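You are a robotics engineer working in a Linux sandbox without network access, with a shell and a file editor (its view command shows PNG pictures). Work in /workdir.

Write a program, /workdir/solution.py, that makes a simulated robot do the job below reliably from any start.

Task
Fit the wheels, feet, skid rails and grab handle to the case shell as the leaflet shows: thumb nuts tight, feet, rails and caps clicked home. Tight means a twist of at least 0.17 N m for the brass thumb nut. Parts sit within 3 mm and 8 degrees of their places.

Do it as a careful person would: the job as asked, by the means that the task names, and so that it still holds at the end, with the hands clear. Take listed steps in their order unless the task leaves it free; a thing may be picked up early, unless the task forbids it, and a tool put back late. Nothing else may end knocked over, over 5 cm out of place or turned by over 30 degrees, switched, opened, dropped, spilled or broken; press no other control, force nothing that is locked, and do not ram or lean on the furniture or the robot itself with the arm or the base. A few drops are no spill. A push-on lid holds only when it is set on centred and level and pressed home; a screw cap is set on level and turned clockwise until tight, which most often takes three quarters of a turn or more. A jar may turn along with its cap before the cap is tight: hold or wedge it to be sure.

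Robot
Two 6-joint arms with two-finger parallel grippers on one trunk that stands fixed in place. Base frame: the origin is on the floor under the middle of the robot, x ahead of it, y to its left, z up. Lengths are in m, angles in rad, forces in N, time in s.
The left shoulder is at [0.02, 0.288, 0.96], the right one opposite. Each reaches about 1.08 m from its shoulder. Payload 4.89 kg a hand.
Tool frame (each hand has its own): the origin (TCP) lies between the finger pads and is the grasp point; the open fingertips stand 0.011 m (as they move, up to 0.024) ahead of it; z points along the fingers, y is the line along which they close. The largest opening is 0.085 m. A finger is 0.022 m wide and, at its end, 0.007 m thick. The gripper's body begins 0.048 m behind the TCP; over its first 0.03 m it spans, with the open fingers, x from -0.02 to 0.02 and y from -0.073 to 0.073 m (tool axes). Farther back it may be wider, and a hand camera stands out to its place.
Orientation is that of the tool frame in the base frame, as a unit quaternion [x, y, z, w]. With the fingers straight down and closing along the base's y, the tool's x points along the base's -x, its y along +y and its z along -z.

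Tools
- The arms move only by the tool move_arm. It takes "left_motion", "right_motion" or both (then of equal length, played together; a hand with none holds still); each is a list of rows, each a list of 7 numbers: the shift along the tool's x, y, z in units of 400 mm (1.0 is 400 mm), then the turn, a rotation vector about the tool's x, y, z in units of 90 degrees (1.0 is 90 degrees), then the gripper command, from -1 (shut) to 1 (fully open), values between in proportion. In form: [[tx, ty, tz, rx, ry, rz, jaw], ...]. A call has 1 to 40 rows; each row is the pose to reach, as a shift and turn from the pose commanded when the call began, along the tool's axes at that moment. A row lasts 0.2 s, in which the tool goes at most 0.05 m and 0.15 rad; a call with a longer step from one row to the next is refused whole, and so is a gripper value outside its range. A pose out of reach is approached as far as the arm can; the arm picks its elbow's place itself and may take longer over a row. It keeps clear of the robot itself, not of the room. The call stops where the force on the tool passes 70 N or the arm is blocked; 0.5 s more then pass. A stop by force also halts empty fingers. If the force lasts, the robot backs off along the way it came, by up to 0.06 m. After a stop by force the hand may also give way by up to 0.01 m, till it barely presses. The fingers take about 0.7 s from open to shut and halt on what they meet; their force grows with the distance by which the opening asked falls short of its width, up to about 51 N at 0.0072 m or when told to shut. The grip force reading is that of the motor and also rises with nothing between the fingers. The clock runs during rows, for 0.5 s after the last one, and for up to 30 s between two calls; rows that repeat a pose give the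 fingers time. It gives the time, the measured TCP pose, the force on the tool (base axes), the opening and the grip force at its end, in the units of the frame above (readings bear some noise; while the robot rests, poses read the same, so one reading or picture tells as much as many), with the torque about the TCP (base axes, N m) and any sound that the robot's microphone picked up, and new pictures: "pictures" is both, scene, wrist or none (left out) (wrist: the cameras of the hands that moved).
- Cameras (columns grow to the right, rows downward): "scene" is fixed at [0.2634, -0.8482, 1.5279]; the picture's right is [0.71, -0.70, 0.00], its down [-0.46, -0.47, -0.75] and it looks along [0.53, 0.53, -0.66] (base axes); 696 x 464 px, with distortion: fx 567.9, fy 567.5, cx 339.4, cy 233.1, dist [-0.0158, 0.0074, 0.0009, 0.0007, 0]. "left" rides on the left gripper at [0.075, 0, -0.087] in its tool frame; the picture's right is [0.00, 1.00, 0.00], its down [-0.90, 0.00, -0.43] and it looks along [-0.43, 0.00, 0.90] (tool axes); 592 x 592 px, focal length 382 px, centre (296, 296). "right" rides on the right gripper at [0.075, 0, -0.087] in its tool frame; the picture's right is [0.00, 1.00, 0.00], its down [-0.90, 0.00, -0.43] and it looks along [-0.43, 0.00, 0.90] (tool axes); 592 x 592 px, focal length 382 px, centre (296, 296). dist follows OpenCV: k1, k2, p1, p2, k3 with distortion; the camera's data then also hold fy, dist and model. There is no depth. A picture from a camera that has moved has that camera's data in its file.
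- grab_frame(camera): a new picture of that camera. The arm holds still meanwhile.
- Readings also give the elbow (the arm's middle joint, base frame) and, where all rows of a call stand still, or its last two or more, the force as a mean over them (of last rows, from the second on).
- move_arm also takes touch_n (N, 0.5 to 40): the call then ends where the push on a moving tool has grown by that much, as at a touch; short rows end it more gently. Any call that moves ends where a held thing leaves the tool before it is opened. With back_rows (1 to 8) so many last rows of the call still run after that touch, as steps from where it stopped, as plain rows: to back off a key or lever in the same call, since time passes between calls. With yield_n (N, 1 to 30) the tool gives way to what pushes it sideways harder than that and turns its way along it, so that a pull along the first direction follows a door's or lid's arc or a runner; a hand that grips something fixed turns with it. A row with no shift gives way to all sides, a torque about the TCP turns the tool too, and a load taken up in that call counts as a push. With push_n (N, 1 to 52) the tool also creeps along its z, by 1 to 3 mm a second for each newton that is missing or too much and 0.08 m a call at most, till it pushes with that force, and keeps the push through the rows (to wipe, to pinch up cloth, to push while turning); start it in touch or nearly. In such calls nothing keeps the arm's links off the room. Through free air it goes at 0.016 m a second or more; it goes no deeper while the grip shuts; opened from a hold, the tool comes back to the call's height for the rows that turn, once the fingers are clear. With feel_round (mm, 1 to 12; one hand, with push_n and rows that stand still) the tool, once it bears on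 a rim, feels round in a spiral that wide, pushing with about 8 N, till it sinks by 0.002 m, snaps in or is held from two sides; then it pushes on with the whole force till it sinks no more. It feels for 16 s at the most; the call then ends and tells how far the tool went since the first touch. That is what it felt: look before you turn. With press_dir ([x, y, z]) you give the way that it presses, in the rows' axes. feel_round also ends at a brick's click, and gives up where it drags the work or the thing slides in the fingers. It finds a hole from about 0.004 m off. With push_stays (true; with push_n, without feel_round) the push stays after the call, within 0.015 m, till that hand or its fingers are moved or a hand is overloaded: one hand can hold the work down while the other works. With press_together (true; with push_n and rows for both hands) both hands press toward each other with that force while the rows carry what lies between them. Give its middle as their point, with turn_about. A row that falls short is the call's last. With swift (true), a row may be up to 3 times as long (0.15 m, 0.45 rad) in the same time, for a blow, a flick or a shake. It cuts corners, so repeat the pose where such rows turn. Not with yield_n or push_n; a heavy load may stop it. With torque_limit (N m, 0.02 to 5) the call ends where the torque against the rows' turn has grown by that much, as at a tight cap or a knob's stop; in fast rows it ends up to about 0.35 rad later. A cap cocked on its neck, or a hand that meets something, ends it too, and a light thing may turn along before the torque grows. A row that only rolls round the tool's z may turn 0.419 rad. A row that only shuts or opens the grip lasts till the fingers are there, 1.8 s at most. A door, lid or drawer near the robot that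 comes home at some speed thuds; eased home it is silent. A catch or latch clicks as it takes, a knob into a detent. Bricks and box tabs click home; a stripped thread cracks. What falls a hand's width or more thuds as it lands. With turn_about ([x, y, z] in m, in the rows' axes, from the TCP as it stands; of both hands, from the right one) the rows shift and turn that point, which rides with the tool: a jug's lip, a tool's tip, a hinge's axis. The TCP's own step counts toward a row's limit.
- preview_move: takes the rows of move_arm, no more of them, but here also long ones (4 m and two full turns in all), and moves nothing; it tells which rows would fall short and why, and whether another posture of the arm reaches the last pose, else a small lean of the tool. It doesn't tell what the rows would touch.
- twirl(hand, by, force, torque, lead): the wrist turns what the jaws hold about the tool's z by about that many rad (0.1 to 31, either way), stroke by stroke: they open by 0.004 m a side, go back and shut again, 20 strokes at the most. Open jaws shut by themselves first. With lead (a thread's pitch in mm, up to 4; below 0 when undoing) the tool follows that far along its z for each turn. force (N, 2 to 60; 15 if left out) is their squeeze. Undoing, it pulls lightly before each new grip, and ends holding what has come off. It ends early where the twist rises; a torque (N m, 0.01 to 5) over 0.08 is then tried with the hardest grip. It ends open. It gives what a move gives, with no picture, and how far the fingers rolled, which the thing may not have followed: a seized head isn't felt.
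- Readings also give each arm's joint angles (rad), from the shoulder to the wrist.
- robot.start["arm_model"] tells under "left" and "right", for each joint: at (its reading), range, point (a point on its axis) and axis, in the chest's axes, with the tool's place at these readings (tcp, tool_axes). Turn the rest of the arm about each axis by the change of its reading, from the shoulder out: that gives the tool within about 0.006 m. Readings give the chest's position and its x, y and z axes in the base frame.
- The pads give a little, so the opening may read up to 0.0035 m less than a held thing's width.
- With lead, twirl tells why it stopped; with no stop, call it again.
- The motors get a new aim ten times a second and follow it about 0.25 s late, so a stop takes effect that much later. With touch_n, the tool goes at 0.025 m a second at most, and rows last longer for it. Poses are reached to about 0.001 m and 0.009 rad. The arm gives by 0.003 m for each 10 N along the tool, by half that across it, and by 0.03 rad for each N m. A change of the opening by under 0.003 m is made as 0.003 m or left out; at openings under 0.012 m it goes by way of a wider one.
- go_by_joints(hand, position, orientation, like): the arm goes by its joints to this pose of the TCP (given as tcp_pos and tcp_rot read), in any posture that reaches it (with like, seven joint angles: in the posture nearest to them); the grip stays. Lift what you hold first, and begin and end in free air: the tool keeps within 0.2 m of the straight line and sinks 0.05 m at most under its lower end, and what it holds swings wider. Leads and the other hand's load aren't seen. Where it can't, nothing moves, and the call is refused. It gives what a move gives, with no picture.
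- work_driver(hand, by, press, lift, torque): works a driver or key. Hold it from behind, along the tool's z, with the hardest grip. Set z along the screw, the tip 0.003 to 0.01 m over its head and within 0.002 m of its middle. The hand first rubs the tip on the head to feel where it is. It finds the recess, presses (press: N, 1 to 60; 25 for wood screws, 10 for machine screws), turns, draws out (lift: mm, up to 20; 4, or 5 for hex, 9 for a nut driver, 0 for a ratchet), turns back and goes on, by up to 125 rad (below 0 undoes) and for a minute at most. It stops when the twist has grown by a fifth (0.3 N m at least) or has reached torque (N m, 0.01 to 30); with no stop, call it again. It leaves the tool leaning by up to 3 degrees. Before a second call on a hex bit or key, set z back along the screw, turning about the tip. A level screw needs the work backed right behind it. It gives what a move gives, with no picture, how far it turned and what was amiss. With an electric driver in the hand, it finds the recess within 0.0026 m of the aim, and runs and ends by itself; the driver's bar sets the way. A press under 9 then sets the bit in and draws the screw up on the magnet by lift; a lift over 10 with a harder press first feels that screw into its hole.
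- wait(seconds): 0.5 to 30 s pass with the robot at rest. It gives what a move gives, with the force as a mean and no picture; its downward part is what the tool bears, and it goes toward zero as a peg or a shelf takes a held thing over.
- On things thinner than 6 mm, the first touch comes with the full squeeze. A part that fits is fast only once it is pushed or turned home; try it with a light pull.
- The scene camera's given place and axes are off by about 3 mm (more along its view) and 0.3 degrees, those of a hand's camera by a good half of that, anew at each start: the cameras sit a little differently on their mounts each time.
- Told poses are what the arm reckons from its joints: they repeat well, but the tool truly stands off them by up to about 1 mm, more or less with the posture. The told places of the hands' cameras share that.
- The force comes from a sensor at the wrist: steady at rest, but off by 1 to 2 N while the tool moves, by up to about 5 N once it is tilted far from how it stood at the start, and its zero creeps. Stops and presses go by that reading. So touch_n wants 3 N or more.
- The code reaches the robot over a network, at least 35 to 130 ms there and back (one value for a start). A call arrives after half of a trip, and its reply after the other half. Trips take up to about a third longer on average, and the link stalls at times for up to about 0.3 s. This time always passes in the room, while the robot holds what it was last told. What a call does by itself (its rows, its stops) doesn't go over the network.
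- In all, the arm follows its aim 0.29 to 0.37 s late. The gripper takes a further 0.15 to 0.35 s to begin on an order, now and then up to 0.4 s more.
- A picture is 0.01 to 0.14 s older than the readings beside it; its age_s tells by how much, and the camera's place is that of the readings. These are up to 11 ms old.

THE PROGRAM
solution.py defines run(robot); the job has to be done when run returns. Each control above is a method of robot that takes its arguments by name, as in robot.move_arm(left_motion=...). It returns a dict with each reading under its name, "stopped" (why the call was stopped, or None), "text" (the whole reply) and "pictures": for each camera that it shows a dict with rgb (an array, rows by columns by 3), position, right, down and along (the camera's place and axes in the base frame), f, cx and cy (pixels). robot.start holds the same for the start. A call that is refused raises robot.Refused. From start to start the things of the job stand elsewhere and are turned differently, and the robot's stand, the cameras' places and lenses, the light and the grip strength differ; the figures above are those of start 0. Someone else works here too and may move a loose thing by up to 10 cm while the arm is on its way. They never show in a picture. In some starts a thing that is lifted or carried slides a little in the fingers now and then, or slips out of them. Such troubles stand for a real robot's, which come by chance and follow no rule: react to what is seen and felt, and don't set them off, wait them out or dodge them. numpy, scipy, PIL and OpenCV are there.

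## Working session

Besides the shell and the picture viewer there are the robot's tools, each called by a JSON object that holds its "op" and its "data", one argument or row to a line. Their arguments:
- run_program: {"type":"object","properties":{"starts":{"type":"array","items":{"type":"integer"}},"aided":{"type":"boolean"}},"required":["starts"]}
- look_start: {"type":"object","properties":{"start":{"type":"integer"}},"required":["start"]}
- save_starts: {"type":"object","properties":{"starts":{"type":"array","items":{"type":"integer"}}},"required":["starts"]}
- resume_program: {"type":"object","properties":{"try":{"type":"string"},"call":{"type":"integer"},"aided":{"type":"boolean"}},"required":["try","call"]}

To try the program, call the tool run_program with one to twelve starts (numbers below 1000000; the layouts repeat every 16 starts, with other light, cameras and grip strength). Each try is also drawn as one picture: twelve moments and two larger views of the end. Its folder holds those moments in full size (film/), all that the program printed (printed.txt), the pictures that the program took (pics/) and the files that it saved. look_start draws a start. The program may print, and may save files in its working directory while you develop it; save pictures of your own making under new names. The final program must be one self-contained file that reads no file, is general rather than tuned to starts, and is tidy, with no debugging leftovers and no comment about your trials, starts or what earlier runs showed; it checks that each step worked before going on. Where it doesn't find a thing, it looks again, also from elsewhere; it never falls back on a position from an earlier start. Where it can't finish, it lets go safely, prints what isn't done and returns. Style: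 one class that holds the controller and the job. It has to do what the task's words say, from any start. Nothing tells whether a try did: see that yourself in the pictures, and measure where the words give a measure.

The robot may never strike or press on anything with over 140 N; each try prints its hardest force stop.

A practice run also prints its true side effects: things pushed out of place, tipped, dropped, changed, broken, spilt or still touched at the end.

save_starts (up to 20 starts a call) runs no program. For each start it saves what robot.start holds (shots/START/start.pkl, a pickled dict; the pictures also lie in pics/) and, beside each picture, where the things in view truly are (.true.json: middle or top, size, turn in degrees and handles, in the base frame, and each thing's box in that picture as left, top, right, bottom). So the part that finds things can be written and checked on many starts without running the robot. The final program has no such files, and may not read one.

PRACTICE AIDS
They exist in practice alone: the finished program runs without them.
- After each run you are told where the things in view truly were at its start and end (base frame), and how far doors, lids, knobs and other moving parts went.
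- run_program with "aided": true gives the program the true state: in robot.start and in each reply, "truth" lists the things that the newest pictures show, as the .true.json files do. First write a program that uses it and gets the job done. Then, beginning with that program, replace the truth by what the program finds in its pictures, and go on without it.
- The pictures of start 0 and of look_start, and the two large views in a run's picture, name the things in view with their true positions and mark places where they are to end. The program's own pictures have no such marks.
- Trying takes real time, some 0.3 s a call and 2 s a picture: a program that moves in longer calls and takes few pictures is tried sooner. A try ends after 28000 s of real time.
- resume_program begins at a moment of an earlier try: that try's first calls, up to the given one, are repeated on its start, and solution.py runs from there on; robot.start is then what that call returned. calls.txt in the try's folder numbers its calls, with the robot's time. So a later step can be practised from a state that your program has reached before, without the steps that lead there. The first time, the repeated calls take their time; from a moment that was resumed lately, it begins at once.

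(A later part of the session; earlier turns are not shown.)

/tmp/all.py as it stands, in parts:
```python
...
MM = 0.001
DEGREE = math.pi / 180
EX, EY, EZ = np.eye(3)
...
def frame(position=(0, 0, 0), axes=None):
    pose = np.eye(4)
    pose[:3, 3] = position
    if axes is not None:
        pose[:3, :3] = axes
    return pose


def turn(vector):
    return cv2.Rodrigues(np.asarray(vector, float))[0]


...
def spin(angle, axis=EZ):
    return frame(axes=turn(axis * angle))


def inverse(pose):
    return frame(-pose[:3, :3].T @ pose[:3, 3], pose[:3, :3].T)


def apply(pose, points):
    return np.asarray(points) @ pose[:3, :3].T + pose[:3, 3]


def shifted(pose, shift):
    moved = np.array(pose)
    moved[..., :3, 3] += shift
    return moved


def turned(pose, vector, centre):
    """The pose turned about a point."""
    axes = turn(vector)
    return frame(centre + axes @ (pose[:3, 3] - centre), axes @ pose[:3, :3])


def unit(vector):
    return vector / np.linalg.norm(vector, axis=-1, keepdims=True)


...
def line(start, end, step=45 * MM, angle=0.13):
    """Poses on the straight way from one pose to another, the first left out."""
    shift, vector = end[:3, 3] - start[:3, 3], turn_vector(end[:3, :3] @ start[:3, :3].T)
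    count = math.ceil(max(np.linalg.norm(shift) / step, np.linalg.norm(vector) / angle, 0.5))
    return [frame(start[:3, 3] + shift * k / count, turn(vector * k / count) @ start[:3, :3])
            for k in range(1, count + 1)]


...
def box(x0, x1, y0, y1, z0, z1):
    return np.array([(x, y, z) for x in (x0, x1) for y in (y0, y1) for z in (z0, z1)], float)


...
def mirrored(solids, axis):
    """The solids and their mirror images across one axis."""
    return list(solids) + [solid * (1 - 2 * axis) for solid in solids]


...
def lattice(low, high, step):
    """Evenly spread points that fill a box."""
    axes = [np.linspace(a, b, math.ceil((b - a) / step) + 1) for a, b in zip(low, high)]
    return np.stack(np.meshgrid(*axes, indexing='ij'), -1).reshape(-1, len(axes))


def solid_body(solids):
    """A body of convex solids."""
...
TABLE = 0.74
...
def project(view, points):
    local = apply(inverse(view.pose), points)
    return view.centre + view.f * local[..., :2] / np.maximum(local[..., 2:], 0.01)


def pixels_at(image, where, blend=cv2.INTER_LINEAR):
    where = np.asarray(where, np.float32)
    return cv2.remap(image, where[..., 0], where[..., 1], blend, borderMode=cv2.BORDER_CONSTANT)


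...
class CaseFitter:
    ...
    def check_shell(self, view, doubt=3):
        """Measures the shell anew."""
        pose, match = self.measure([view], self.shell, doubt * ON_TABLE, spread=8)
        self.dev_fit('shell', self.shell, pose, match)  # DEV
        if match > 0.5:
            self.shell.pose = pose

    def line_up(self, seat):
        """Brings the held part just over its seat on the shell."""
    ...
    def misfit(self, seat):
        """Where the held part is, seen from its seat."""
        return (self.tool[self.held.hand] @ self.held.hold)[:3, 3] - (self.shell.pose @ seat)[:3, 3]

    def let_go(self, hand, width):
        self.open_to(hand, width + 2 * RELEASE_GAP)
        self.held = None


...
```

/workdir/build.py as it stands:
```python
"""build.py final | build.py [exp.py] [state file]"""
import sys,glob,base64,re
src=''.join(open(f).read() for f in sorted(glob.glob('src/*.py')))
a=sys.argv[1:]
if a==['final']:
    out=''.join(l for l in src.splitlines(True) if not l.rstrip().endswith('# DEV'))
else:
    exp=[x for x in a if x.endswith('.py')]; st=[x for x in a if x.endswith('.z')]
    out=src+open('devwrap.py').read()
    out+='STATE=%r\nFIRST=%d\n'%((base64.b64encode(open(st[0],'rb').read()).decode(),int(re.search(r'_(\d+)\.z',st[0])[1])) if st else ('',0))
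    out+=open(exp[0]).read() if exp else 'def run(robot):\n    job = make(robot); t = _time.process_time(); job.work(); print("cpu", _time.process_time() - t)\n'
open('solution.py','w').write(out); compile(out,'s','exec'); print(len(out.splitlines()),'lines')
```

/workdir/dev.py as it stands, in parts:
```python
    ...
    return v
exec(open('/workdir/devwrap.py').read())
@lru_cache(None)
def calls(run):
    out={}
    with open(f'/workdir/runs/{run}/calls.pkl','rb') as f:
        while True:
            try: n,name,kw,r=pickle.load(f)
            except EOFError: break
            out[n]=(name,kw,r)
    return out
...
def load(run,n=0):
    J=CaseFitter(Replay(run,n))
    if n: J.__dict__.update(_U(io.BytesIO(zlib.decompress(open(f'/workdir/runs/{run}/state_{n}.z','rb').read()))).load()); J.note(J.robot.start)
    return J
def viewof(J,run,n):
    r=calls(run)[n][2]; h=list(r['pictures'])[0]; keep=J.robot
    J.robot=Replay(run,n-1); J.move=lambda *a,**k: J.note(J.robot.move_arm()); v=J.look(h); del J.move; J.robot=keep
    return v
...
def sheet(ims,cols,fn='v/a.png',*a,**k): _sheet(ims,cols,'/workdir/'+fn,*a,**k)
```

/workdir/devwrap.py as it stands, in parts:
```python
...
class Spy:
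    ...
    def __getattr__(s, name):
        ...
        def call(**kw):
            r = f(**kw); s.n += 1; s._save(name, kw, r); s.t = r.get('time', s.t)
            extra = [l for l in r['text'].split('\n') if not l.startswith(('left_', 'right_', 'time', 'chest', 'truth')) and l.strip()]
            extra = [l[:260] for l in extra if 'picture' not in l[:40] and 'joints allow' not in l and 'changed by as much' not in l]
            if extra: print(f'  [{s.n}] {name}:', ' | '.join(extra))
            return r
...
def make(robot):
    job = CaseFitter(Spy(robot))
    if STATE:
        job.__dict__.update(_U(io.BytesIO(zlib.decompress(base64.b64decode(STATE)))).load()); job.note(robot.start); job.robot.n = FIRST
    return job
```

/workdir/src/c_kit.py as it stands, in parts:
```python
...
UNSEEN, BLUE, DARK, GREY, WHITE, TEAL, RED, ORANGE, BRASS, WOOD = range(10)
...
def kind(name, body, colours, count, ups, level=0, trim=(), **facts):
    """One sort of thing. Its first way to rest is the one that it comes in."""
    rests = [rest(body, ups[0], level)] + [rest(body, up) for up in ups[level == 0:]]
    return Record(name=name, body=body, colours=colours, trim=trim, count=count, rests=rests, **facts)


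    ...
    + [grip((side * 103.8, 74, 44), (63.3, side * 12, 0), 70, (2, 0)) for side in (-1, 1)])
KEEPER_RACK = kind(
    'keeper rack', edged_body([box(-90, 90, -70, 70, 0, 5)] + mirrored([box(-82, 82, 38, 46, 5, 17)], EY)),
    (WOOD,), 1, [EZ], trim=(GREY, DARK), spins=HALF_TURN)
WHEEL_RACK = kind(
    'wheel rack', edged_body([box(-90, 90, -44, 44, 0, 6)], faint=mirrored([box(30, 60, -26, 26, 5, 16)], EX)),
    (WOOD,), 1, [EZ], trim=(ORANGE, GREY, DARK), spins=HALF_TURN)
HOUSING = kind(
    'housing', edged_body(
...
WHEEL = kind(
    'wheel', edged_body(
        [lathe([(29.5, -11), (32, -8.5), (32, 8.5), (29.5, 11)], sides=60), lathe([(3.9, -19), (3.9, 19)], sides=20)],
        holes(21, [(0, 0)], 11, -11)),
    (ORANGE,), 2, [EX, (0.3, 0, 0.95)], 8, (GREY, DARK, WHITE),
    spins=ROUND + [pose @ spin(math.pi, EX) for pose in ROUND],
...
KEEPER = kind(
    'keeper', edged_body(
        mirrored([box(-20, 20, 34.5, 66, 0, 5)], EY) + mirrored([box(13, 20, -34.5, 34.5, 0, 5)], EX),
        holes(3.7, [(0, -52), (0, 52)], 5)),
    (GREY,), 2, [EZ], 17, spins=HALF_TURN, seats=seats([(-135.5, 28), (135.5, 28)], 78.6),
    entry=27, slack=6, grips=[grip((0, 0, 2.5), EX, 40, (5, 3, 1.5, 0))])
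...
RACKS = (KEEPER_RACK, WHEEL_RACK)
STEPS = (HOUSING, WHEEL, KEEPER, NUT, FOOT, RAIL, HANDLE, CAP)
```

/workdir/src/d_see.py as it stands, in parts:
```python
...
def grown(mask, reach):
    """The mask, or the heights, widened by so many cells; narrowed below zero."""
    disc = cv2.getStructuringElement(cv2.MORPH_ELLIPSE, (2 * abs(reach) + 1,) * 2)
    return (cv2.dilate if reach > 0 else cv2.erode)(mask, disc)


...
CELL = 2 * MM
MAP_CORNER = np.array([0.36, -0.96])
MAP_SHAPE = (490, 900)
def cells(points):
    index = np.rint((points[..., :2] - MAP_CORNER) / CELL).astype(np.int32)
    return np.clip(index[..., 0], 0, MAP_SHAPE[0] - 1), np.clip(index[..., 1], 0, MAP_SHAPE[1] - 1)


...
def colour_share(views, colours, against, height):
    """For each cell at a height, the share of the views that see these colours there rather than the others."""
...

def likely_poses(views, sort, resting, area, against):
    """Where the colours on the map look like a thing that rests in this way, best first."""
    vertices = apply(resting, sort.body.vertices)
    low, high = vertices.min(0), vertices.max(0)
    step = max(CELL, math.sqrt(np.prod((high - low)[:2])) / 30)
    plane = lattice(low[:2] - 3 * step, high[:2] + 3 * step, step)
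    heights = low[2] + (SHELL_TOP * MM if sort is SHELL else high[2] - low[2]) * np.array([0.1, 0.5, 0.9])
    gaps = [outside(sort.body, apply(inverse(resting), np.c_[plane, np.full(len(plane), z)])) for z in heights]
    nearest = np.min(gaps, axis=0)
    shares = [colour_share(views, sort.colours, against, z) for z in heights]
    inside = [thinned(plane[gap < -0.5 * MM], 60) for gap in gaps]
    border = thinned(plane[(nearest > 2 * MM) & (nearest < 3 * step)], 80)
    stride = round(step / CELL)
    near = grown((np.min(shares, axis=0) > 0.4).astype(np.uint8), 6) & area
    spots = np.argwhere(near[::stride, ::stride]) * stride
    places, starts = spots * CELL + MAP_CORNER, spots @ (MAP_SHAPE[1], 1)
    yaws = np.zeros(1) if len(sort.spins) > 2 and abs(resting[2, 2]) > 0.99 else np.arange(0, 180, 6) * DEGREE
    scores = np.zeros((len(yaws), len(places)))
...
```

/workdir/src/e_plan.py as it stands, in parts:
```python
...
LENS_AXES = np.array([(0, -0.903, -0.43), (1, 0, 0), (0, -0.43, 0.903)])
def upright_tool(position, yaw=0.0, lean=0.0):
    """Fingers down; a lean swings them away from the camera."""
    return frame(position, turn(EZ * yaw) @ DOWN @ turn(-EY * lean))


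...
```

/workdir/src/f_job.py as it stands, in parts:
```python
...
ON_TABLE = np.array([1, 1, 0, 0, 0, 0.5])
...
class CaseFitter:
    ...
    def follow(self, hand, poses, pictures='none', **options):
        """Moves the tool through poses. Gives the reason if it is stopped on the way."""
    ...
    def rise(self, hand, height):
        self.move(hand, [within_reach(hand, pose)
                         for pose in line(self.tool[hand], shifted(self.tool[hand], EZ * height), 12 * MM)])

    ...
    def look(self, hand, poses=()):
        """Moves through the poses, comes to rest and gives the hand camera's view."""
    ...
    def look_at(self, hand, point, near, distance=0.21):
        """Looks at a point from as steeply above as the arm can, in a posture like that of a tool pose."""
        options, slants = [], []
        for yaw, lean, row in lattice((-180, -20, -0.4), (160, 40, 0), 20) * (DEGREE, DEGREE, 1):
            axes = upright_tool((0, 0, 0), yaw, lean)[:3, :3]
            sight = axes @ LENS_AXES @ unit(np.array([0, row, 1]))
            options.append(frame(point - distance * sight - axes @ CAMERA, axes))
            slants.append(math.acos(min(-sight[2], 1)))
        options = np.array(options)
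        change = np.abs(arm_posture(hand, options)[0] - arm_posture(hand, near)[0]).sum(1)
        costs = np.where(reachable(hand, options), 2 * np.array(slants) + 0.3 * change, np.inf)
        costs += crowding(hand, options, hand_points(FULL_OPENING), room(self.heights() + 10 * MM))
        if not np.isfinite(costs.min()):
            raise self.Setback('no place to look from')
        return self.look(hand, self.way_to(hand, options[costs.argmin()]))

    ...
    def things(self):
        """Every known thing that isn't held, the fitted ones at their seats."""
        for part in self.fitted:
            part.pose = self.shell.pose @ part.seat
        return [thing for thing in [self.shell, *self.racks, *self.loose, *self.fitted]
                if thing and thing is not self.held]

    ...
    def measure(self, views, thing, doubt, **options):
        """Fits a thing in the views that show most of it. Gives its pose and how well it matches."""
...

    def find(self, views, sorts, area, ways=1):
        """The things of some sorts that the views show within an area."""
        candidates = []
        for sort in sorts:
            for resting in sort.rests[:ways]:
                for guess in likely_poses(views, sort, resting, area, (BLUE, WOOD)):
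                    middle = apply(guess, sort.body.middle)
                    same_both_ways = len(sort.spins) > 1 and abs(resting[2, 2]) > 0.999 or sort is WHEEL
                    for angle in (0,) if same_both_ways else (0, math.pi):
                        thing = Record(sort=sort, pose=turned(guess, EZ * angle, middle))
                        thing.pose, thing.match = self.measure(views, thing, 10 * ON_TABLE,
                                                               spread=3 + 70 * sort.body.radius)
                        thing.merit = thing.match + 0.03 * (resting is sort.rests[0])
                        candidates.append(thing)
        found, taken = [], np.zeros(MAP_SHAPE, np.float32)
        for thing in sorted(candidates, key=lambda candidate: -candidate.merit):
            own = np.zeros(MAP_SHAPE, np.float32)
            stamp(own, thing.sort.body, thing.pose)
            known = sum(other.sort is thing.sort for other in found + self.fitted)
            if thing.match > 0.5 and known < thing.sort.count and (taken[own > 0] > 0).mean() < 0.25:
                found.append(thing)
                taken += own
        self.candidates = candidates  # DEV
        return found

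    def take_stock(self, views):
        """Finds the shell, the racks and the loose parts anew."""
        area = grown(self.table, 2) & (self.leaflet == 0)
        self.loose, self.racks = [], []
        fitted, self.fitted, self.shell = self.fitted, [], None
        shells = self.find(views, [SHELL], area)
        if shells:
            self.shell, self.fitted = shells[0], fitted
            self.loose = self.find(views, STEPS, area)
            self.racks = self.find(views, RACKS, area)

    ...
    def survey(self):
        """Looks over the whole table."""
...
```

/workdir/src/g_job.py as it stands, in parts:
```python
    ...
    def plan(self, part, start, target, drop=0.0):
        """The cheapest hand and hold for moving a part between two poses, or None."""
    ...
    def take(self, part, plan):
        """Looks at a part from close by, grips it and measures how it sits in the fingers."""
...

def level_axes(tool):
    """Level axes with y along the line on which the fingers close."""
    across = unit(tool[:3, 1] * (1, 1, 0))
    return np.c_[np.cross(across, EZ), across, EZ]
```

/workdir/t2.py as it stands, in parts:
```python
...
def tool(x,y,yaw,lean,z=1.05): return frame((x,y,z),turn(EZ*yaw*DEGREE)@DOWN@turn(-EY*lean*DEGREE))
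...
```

```bash
cd /workdir && ls runs runs/008_start3 runs/008_start3/pics shots/3 shots/3/pics && cat runs/008_start3/printed.txt && cat vt.py && python -c "
import json
for t in json.load(open('shots/3/pics/000_scene.true.json')): print(t)
" 2>&1 | head -50
```

```text
runs:
002_start1
003_start0
004_start0
005_start3
006_start16
006_start17
006_start18
006_start19
007_start0
008_start3

runs/008_start3:
calls.pkl
calls.txt
film
film.png
pics
printed.txt
solution.py
state_12.z

runs/008_start3/pics:
000_left.json
000_left.png
000_right.json
000_right.png
000_scene.json
000_scene.png
002_right.json
002_right.png
004_right.json
004_right.png
005_right.json
005_right.png
007_right.json
007_right.png
008_right.json
008_right.png
010_right.json
010_right.png
013_left.json
013_left.png
014_left.json
014_left.png
016_left.json
016_left.png
017_left.json
017_left.png

shots/3:
pics
start.pkl

shots/3/pics:
000_left.json
000_left.png
000_left.true.json
000_right.json
000_right.png
000_right.true.json
000_scene.json
000_scene.png
000_scene.true.json
  [1] move_arm: left joints allow a turn about the tool's z of: [2.269, -3.665]
  [2] move_arm: right joints allow a turn about the tool's z of: [1.92, -4.014]
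  [3] move_arm: right joints allow a turn about the tool's z of: [3.491, -2.618]
  [4] move_arm: right joints allow a turn about the tool's z of: [3.84, -2.094]
  [5] move_arm: right joints allow a turn about the tool's z of: [2.443, -3.491]
  [6] move_arm: right joints allow a turn about the tool's z of: [2.618, -3.316]
  [7] move_arm: right joints allow a turn about the tool's z of: [4.014, -1.92]
  [8] move_arm: right joints allow a turn about the tool's z of: [3.665, -2.269]
  [9] move_arm: left joints allow a turn about the tool's z of: [2.443, -3.665]
  [10] move_arm: left joints allow a turn about the tool's z of: [4.014, -1.92]
  [11] move_arm: left joints allow a turn about the tool's z of: [3.491, -2.443]
  [12] move_arm: left joints allow a turn about the tool's z of: [2.269, -3.84]
[12 49s] mount [ 0.59 -1.08  1.32  4.22  1.73 -1.55 -1.14 -0.21 -2.08  0.46  0.1   2.3 ] per view [0.17 0.16 0.16 0.5  0.2  0.56]
    shell        0.93 up  1.00 [ 806.9 -112.9  785.3] -86.5
    keeper rack  0.80 up  1.00 [893.6 168.2 748.5] 89.6
    wheel rack   0.55 up  1.00 [ 875.3 -347.2  748. ] 93.8
    cap          0.90 up  1.00 [ 754.4 -323.7  747.5] 2.7
    cap          0.89 up  1.00 [ 653.8 -313.4  747.5] 1.7
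    thumb nut    0.87 up  1.00 [ 783.1 -564.3  746. ] -0.9
    keeper       0.86 up  1.00 [893.  127.7 759.5] 89.5
    keeper       0.86 up  1.00 [893.7 217.6 759.5] 89.5
    thumb nut    0.85 up  1.00 [ 653.5 -372.7  746. ] 0.4
    housing      0.84 up  1.00 [712.5 222.1 759.3] 78.1
    foot         0.83 up -0.06 [1030.8 -540.3  753.9] -52.4
    thumb nut    0.83 up  1.00 [ 711.1 -343.1  746. ] 0.0
    housing      0.80 up  1.00 [723.5 142.1 759.3] 94.3
    thumb nut    0.80 up  1.00 [ 719.3 -544.7  746. ] -0.3
    rail         0.80 up  1.00 [735.2 348.4 747.8] 33.2
    rail         0.79 up  1.00 [951.2 337.  747.8] 64.1
    handle       0.77 up  1.00 [ 753.4 -439.9  756.7] 135.0
    wheel        0.74 up -0.00 [ 877.9 -349.7  780. ] -91.9
    wheel        0.72 up  0.00 [ 875.  -438.3  780. ] 88.1
[12 49s] ===== surveyed
import cv2,numpy as np,pickle
def sheet(ims,cols,fn,scale=1,gamma=1.0):
    out=[]
    for k,i in enumerate(ims):
        i=np.ascontiguousarray(i)
        if gamma!=1: i=(255*(i/255.)**gamma).astype(np.uint8)
        if scale!=1: i=cv2.resize(i,None,fx=scale,fy=scale,interpolation=cv2.INTER_CUBIC if scale>1 else cv2.INTER_AREA)
        out.append(i)
    H=max(i.shape[0] for i in out);W=max(i.shape[1] for i in out)
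    out=[np.pad(i,((0,H-i.shape[0]),(0,W-i.shape[1]),(0,0))) for i in out]
    while len(out)%cols: out.append(out[0]*0)
    im=np.vstack([np.hstack(out[r:r+cols]) for r in range(0,len(out),cols)])
    cv2.imwrite(fn,im[:,:,::-1])
time_s
things
```

View /workdir/start0/pics/000_scene.png

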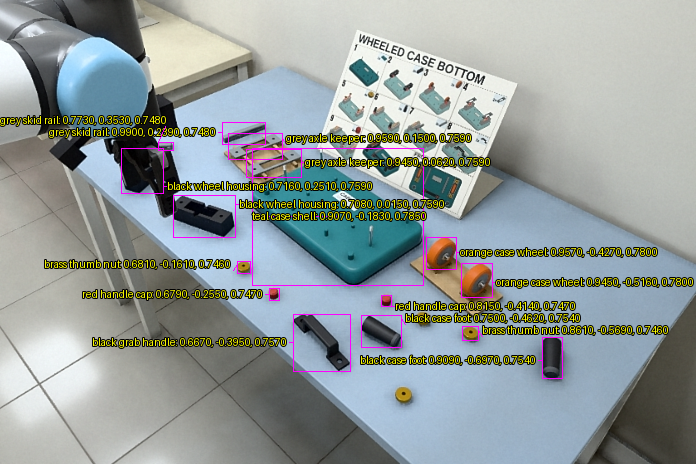

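```bash
cd /workdir && cat > t.py <<'E'
from dev import *
R='008_start3'
J=load(R,12)
ns=[n for n,(a,b,r) in calls(R).items() if n and r['pictures']]
print(ns)
V=[viewof(J,R,n) for n in ns]
sheet([v.rgb for v in V],4,scale=0.75)
print(json.load(open('/workdir/shots/3/pics/000_scene.true.json'))['things'])
E
python t.py
```

```text
[2, 3, 4, 5, 6, 7, 9, 10, 11, 12]
[{'name': 'teal case shell', 'centre': [0.807, -0.113, 0.785], 'size': [0.34, 0.204, 0.091], 'yaw': -87.0, 'tilt': 0, 'foot_top_z': [0.74, 0.83], 'box': [254, 175, 438, 310]}, {'name': 'black wheel housing', 'centre': [0.723, 0.142, 0.759], 'size': [0.04, 0.132, 0.039], 'yaw': -86.0, 'tilt': 0, 'foot_top_z': [0.74, 0.779], 'box': [204, 188, 263, 234]}, {'name': 'orange case wheel', 'centre': [0.878, -0.349, 0.78], 'size': [0.064, 0.064, 0.038], 'yaw': 178.0, 'tilt': 90, 'foot_top_z': [0.746, 0.814], 'box': [448, 253, 475, 287]}, {'name': 'grey axle keeper', 'centre': [0.894, 0.218, 0.759], 'size': [0.04, 0.132, 0.005], 'yaw': -90.0, 'tilt': 0, 'foot_top_z': [0.757, 0.762], 'box': [245, 160, 296, 185]}, {'name': 'black wheel housing', 'centre': [0.713, 0.222, 0.759], 'size': [0.04, 0.132, 0.039], 'yaw': -102.0, 'tilt': 0, 'foot_top_z': [0.74, 0.779], 'box': [178, 182, 239, 219]}, {'name': 'orange case wheel', 'centre': [0.875, -0.439, 0.78], 'size': [0.064, 0.064, 0.038], 'yaw': 178.0, 'tilt': 90, 'foot_top_z': [0.746, 0.814], 'box': [489, 276, 517, 311]}, {'name': 'grey axle keeper', 'centre': [0.893, 0.128, 0.759], 'size': [0.04, 0.132, 0.005], 'yaw': -90.0, 'tilt': 0, 'foot_top_z': [0.757, 0.762], 'box': [279, 171, 319, 199]}, {'name': 'black grab handle', 'centre': [0.753, -0.44, 0.757], 'size': [0.134, 0.024, 0.034], 'yaw': 135.0, 'tilt': 0, 'foot_top_z': [0.74, 0.774], 'box': [422, 329, 504, 353]}, {'name':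 'black case foot', 'centre': [0.976, -0.199, 0.754], 'size': [0.03, 0.03, 0.066], 'yaw': -106.0, 'tilt': 93, 'foot_top_z': [0.737, 0.771], 'box': [412, 213, 439, 240]}, {'name': 'grey skid rail', 'centre': [0.95, 0.337, 0.748], 'size': [0.016, 0.12, 0.016], 'yaw': -116.0, 'tilt': 0, 'foot_top_z': [0.74, 0.756], 'box': [236, 152, 265, 160]}, {'name': 'red handle cap', 'centre': [0.654, -0.314, 0.747], 'size': [0.018, 0.018, 0.015], 'yaw': 74.0, 'tilt': 0, 'foot_top_z': [0.74, 0.755], 'box': [362, 330, 373, 344]}, {'name': 'black case foot', 'centre': [1.03, -0.54, 0.754], 'size': [0.03, 0.03, 0.066], 'yaw': -53.0, 'tilt': 93, 'foot_top_z': [0.737, 0.771], 'box': [571, 278, 612, 297]}, {'name': 'grey skid rail', 'centre': [0.734, 0.349, 0.748], 'size': [0.016, 0.12, 0.016], 'yaw': 33.0, 'tilt': 0, 'foot_top_z': [0.74, 0.756], 'box': [163, 174, 212, 187]}, {'name': 'red handle cap', 'centre': [0.754, -0.324, 0.747], 'size': [0.018, 0.018, 0.015], 'yaw': -115.0, 'tilt': 0, 'foot_top_z': [0.74, 0.755], 'box': [403, 304, 413, 316]}, {'name': 'brass thumb nut', 'centre': [0.783, -0.565, 0.746], 'size': [0.025, 0.024, 0.012], 'yaw': -18.0, 'tilt': 0, 'foot_top_z': [0.74, 0.752], 'box': [531, 366, 549, 382]}, {'name': 'brass thumb nut', 'centre': [0.719, -0.545, 0.746], 'size': [0.025, 0.024, 0.012], 'yaw': -30.0, 'tilt': 0, 'foot_top_z': [0.74, 0.752], 'box': [499, 383, 517, 399]}]
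```

View /workdir/v/a.png

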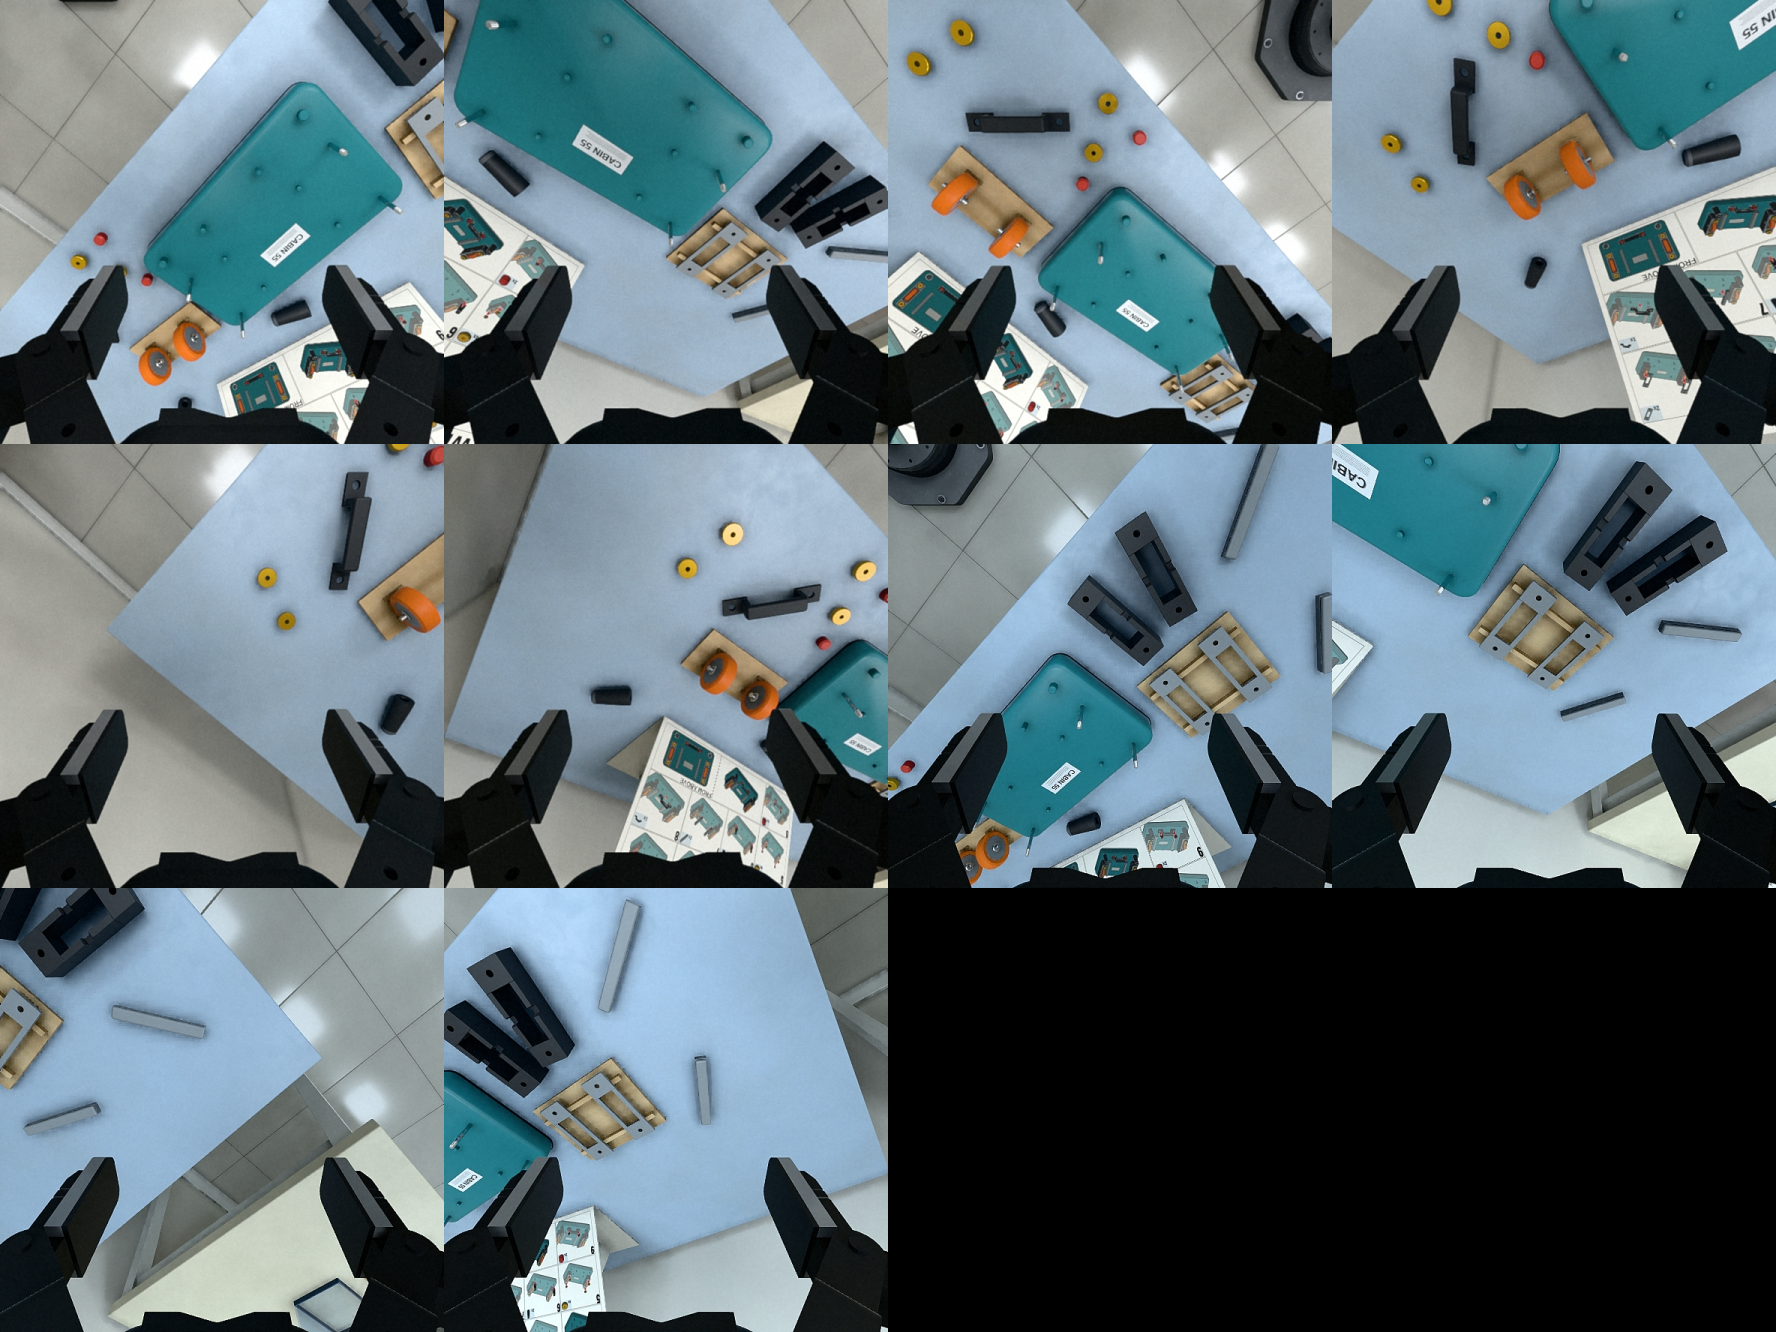

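```bash
cd /workdir && cat > t.py <<'E'
from dev import *
R='008_start3'
J=load(R,12)
ns=[n for n,(a,b,r) in calls(R).items() if n and r['pictures']]
V=[viewof(J,R,n) for n in ns]
def rect(v,pose,z,hx=100,hy=90,s=3):
    g=np.stack(np.meshgrid(np.arange(-hx*s,hx*s)/s,np.arange(hy*s,-hy*s,-1)/s),-1)*MM
    P=apply(pose,np.concatenate([g,np.full(g.shape[:2]+(1,),z*MM)],-1))
    im=pixels_at(v.rgb,project(v,P),cv2.INTER_CUBIC).copy()
    for x in range(-hx,hx,10):
        im[:8 if x%50 else 16,(x+hx)*s]=(255,0,0); im[hy*s-2:hy*s+2,(x+hx)*s]=(255,0,0)
    for y in range(-hy,hy,10):
        im[(y+hy)*s,:8 if y%50 else 16]=(255,0,0); im[(y+hy)*s,hx*s-2:hx*s+2]=(255,0,0)
    return im
K=frame((0.8933,0.1727,TABLE),turn(EZ*89.5*DEGREE)); W=frame((0.8765,-0.394,TABLE),turn(EZ*88.1*DEGREE))
sheet([rect(V[7],K,5),rect(V[7],K,17),rect(V[9],K,5),rect(V[2],W,6),rect(V[3],W,6),rect(V[5],W,6)],3)
E
python t.py
```

```text
(no output)
```

View /workdir/v/a.png

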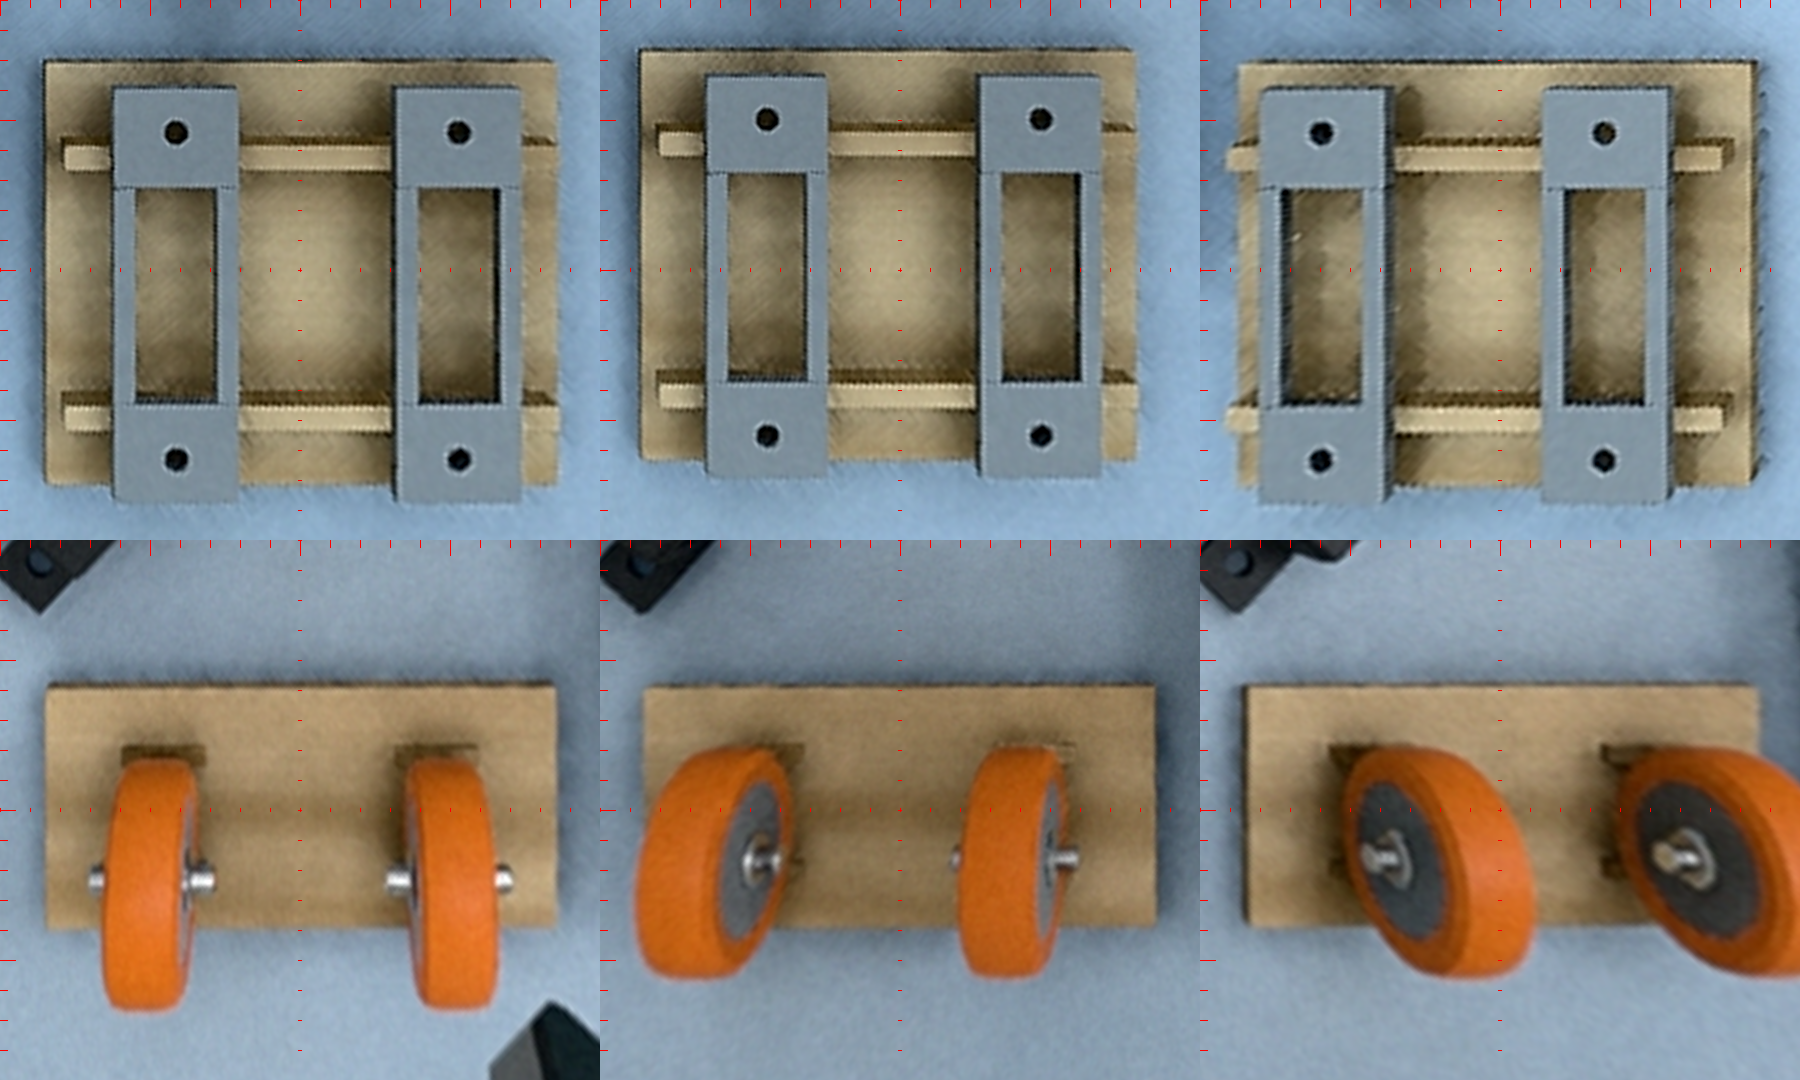

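```bash
cd /workdir && python - <<'E'
import re
def sub(f,a,b):
    s=open(f).read(); assert a in s,(f,a); open(f,'w').write(s.replace(a,b,1))
sub('src/c_kit.py',"box(-90, 90, -70, 70, 0, 5)] + mirrored([box(-82, 82, 38, 46, 5, 17)], EY)","box(-85, 85, -70, 70, 0, 5)] + mirrored([box(-80, 80, 38, 46, 5, 17)], EY)")
sub('src/c_kit.py',"[box(-90, 90, -44, 44, 0, 6)], faint=mirrored([box(30, 60, -26, 26, 5, 16)], EX)","[box(-85, 85, -40, 40, 0, 6)], faint=mirrored([box(31, 59, -22, 22, 5, 12)], EX)")
sub('src/f_job.py',"""        for yaw, lean, row in lattice((-180, -20, -0.4), (160, 40, 0), 20) * (DEGREE, DEGREE, 1):
            axes = upright_tool((0, 0, 0), yaw, lean)[:3, :3]
            sight = axes @ LENS_AXES @ unit(np.array([0, row, 1]))
""","""        for yaw, lean, row in lattice((-180, -20, -30), (165, 40, 0), 15) * DEGREE:
            axes = upright_tool((0, 0, 0), yaw, lean)[:3, :3]
            sight = axes @ LENS_AXES @ (0, math.sin(row), math.cos(row))
""")
s=open('src/f_job.py').read()
a=s.index('    def find(self'); b=s.index('    def take_stock')
s=s[:a]+'''    def guesses(self, views, sort, resting, area):
        """Things of one sort that the views may show resting in one way, each fitted and rated."""
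        for guess in likely_poses(views, sort, resting, area):
            middle = apply(guess, sort.body.middle)
            same_both_ways = len(sort.spins) > 1 and abs(resting[2, 2]) > 0.999 or sort is WHEEL
            for angle in (0,) if same_both_ways else (0, math.pi):
                thing = Record(sort=sort, pose=turned(guess, EZ * angle, middle))
                thing.pose, thing.match = self.measure(views, thing, 10 * ON_TABLE, spread=3 + 70 * sort.body.radius)
                yield thing

    def find(self, views, sorts, area):
        """The things of some sorts that the views show within an area."""
        candidates = []
        for sort in sorted(sorts, key=lambda sort: -sort.body.radius):
            for thing in list(self.guesses(views, sort, sort.rests[0], area)):
                candidates.append(thing)
                if thing.match > 0.7:
                    area = area & ~grown(footprint(sort.body, thing.pose), 2)
        found, taken = [], np.zeros(MAP_SHAPE, np.uint8)
        for thing in sorted(candidates, key=lambda candidate: -candidate.match):
            own = footprint(thing.sort.body, thing.pose)
            known = sum(other.sort is thing.sort for other in found + self.fitted)
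            if thing.match > 0.5 and known < thing.sort.count and taken[own > 0].mean() < 0.25:
                found.append(thing)
                taken |= own
        self.candidates = candidates  # DEV
        return found

'''+s[b:]
open('src/f_job.py','w').write(s)
sub('src/d_see.py',"def likely_poses(views, sort, resting, area, against):","def likely_poses(views, sort, resting, area):")
sub('src/d_see.py',"    shares = [colour_share(views, sort.colours, against, z) for z in heights]","    shares = [colour_share(views, sort.colours, (BLUE, WOOD, TEAL), z) for z in heights]")
open('src/d_see.py','a').write('''

def footprint(body, pose):
    mask = np.zeros(MAP_SHAPE, np.uint8)
    cv2.fillConvexPoly(mask, cv2.convexHull(np.stack(cells(apply(pose, body.vertices))[::-1], -1)), 1)
    return mask
''')
s=open('src/g_job.py').read()
a=s.index('\n\ndef level_axes'); 
open('src/e_plan.py','a').write(s[a:])
open('src/g_job.py','w').write(s[:a].rstrip('\n')+'\n')
s=open('devwrap.py').read()
s=s.replace("and 'joints allow' not in l","and 'joints allow' not in l")
E
grep -n "joints allow" devwrap.py; cat > t.py <<'E'
from dev import *
J=load('008_start3'); t=time.time(); J.survey(); print(time.time()-t)
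print([(c.sort.name,round(c.match,2)) for c in J.candidates])
goal=frame((0.72,-0.1,TABLE),turn(EZ*-90*DEGREE))
t=time.time(); p=J.plan(J.shell,J.shell.pose,goal); print(time.time()-t, p.cost,p.hand,p.pinch.point,'\n',p.take)
J.shell.pose=goal
for sort in STEPS:
    for part,seat in zip([q for q in J.loose if q.sort is sort],sort.seats):
        t=time.time(); p=J.plan(part,part.pose,goal@seat,0.004*(sort is KEEPER))
        print(sort.name,round(time.time()-t,2),p and (round(p.cost,2),p.hand,round(math.degrees(math.acos(-p.take[2,2]))),(inverse(p.start)@p.take)[:3,3]*1000))
        J.loose=[q for q in J.loose if q is not part]; part.seat=seat; J.fitted.append(part)
E
python t.py
```

```text
26:            extra = [l[:260] for l in extra if 'picture' not in l[:40] and 'joints allow' not in l and 'changed by as much' not in l]
[12 49s] mount [ 0.62 -0.65  1.12  5.02  1.91 -1.3  -1.17 -0.33 -2.1   0.17  0.16  2.29] per view [0.14 0.17 0.17 0.55 0.21 0.56]
    shell        0.92 up  1.00 [ 806.8 -112.9  785.3] -86.5
    wheel rack   0.72 up  1.00 [ 876.3 -369.9  746. ] 88.3
    cap          0.90 up  1.00 [ 754.4 -323.8  747.5] 2.2
    cap          0.89 up  1.00 [ 653.8 -313.3  747.5] -0.9
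    thumb nut    0.88 up  1.00 [ 783.1 -564.3  746. ] -0.7
    keeper       0.86 up  1.00 [893.  127.7 759.5] 89.5
    keeper       0.86 up  1.00 [893.8 217.7 759.5] 89.5
    foot         0.86 up -0.06 [ 976.1 -198.6  753.9] -106.2
    housing      0.85 up  1.00 [712.5 222.2 759.3] 78.1
    thumb nut    0.85 up  1.00 [ 653.5 -372.7  746. ] 0.3
    thumb nut    0.83 up  1.00 [ 711.1 -343.1  746. ] 2.5
    foot         0.83 up -0.06 [1030.9 -540.3  753.9] -52.4
    housing      0.81 up  1.00 [723.4 142.2 759.3] 94.3
    thumb nut    0.80 up  1.00 [ 719.3 -544.7  746. ] -0.4
    rail         0.78 up  1.00 [735.2 348.5 747.9] 33.4
    rail         0.78 up  1.00 [951.3 337.1 747.8] 64.2
    handle       0.77 up  1.00 [ 753.4 -439.9  756.7] 135.0
    wheel        0.75 up  0.00 [ 877.8 -348.6  780. ] 86.3
    wheel        0.72 up -0.00 [ 876.1 -439.8  780. ] -92.9
17.51063561439514
[('keeper rack', np.float64(0.5)), ('keeper rack', np.float64(0.41)), ('keeper rack', np.float64(0.42)), ('wheel rack', np.float64(0.72)), ('wheel rack', np.float64(0.58)), ('wheel rack', np.float64(0.56))]
0.35016679763793945 0.12729222523267647 right [-0.14 -0.05  0.05] 
 [[ 0.06 -1.    0.    0.75]
 [-1.   -0.06  0.    0.02]
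 [-0.   -0.   -1.    0.8 ]
 [ 0.    0.    0.    1.  ]]
housing 0.17 (np.float64(0.1), 'left', 0, array([-0.  ,  0.  , 34.17]))
housing 0.04 (np.float64(0.1), 'right', 0, array([ 0.  ,  0.  , 34.17]))
wheel 0.22 (np.float64(0.1), 'right', 0, array([-30.2 , -17.44,   0.  ]))
wheel 0.09 (np.float64(0.1), 'right', 0, array([ 30.2 , -17.44,   0.  ]))
keeper 0.04 (np.float64(0.1), 'left', 0, array([ 0.  , -0.  , 19.67]))
keeper 0.05 (np.float64(1.03), 'left', 15, array([ 0.  ,  5.35, 22.46]))
thumb nut 0.19 (np.float64(0.1), 'right', 0, array([-0.  ,  0.  , 28.11]))
thumb nut 0.08 (np.float64(0.1), 'right', 0, array([ 0.  ,  0.  , 28.11]))
thumb nut 0.08 (np.float64(0.1), 'right', 0, array([ 0.  ,  0.  , 28.11]))
thumb nut 0.07 (np.float64(0.1), 'right', 0, array([ 0.  , -0.  , 28.11]))
foot 0.06 (np.float64(3.27), 'right', 43, array([-13.41,   0.  ,  47.26]))
foot 0.05 None
rail 0.09 (np.float64(0.21), 'left', 0, array([ 0.  , -0.  , 28.12]))
rail 0.05 (np.float64(0.49), 'left', 0, array([ 0.  ,  0.  , 28.12]))
handle 0.17 (np.float64(0.12), 'right', 0, array([ 0.  ,  0.  , 44.97]))
cap 0.41 (np.float64(0.51), 'right', 0, array([-0.  ,  0.  , 28.05]))
cap 0.32 (np.float64(0.52), 'right', 0, array([ 0.  , -0.  , 28.05]))
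```

```bash
cd /workdir && cat > ed.py <<'E'
def sub(f,a,b):
    f='/workdir/'+f; s=open(f).read(); assert s.count(a)>=1,(f,a); open(f,'w').write(s.replace(a,b,1))
def between(f,a,b,new):
    f='/workdir/'+f; s=open(f).read(); i=s.index(a); j=s.index(b,i+1) if b else len(s); open(f,'w').write(s[:i]+new+s[j:])
def add(f,new): open('/workdir/'+f,'a').write(new)
E
python - <<'E'
from ed import *
between('src/c_kit.py','KEEPER_RACK = kind(','HOUSING = kind(','''KEEPER_RACK = Record(
    name='keeper rack', body=solid_body([box(-86, 86, -71, 71, 0, 5)] + mirrored([box(-81, 81, 37, 47, 5, 17)], EY)))
WHEEL_RACK = Record(
    name='wheel rack', body=solid_body([box(-86, 86, -41, 41, 0, 6)] + mirrored([box(30, 60, -23, 23, 5, 12)], EX)))
''')
add('src/d_see.py','''

def find_racks(views, area):
    """The wooden racks on which the keepers and the wheels come."""
    wood = (colour_share(views, (WOOD,), (BLUE, TEAL), TABLE + 5 * MM) > 0.6).astype(np.uint8) & area
    wood = grown(grown(grown(grown(wood, -1), 1), 14), -14)
    racks = []
    for outline in cv2.findContours(wood, cv2.RETR_EXTERNAL, cv2.CHAIN_APPROX_SIMPLE)[0]:
        corners = cv2.boxPoints(cv2.minAreaRect(outline))[:, ::-1] * CELL + MAP_CORNER
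        short, long = sorted(np.diff(corners[:3], axis=0), key=np.linalg.norm)
        if np.linalg.norm(short) > 50 * MM and np.linalg.norm(long) > 120 * MM:
            racks.append(Record(sort=KEEPER_RACK if np.linalg.norm(short) > 110 * MM else WHEEL_RACK,
                                pose=shifted(spin(math.atan2(long[1], long[0])), (*corners.mean(0), TABLE))))
    return racks
''')
sub('src/f_job.py','self.racks = self.find(views, RACKS, area)','self.racks = find_racks(views, area)')
E
cat > t.py <<'E'
from dev import *
J=load('008_start3'); t=time.time(); J.survey(); print(time.time()-t)
E
python t.py | grep -E "rack|^[0-9]"
cat > x2.py <<'E'
def show(J, tag, hand, seat=None):
    r = J.reply
    J.dev(tag, r['stopped'], 'F', np.array(r[hand + '_wrist_force']), 'T', np.array(r[hand + '_ft_torque']), 'open', r[hand + '_opening'] * 1000, *(['misfit', J.misfit(seat) * 1000] if seat is not None else []))
def insert(J, part, seat, drop=0.0):
    p = J.plan(part, part.pose, J.shell.pose @ seat, drop)
    J.dev('plan', part.sort.name, p.cost, p.hand)
    J.take(part, p)
    seat = inverse(J.shell.pose) @ p.target
    J.line_up(seat)
    goal = shifted(J.shell.pose @ seat, EZ * (drop or -2 * MM)) @ inverse(part.hold)
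    J.follow(p.hand, line(J.tool[p.hand], goal, 3 * MM), touch_n=5)
    show(J, 'down', p.hand, seat)
    return p, seat
def done(J, part, p, seat):
    J.let_go(p.hand, p.pinch.width)
    J.loose = [q for q in J.loose if q is not part]; part.seat = seat; J.fitted.append(part)
    J.rise(p.hand, 0.06)
    v = J.look(p.hand)
    J.check_shell(v); J.things()
    pose, m = J.measure([v], part, (1, 1, 3, 1, 1, 1)); J.dev_fit('fitted', part, pose, m)
    J.dev_save(part.sort.name)
E
cat x2.py > x3.py; cat >> x3.py <<'E'
def run(robot):
    J = make(robot); J.survey(); J.dev_save('survey')
    goal = frame((0.72, -0.1, TABLE), turn(EZ * -90 * DEGREE))
    p = J.plan(J.shell, J.shell.pose, goal)
    J.take(J.shell, p)
    J.follow(p.hand, line(J.tool[p.hand], goal @ inverse(J.shell.hold), 10 * MM, 0.03), touch_n=12)
    show(J, 'slid', p.hand)
    J.shell.pose = J.tool[p.hand] @ J.shell.hold
    J.let_go(p.hand, p.pinch.width); J.rise(p.hand, 0.08)
    J.check_shell(J.look(p.hand)); J.dev_save('slid')
    for sort in STEPS[:3]:
        for part, seat in zip([q for q in J.loose if q.sort is sort], sort.seats):
            p, seat = insert(J, part, seat, 0.004 * (sort is KEEPER))
            done(J, part, p, seat)
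E
python build.py x3.py
```

```text
    wheel rack   0.00 up  1.00 [ 876.2 -394.1  746. ] 88.6
    keeper rack  0.00 up  1.00 [895.  172.  748.5] 90.0
12.106892585754395
1177 lines
```

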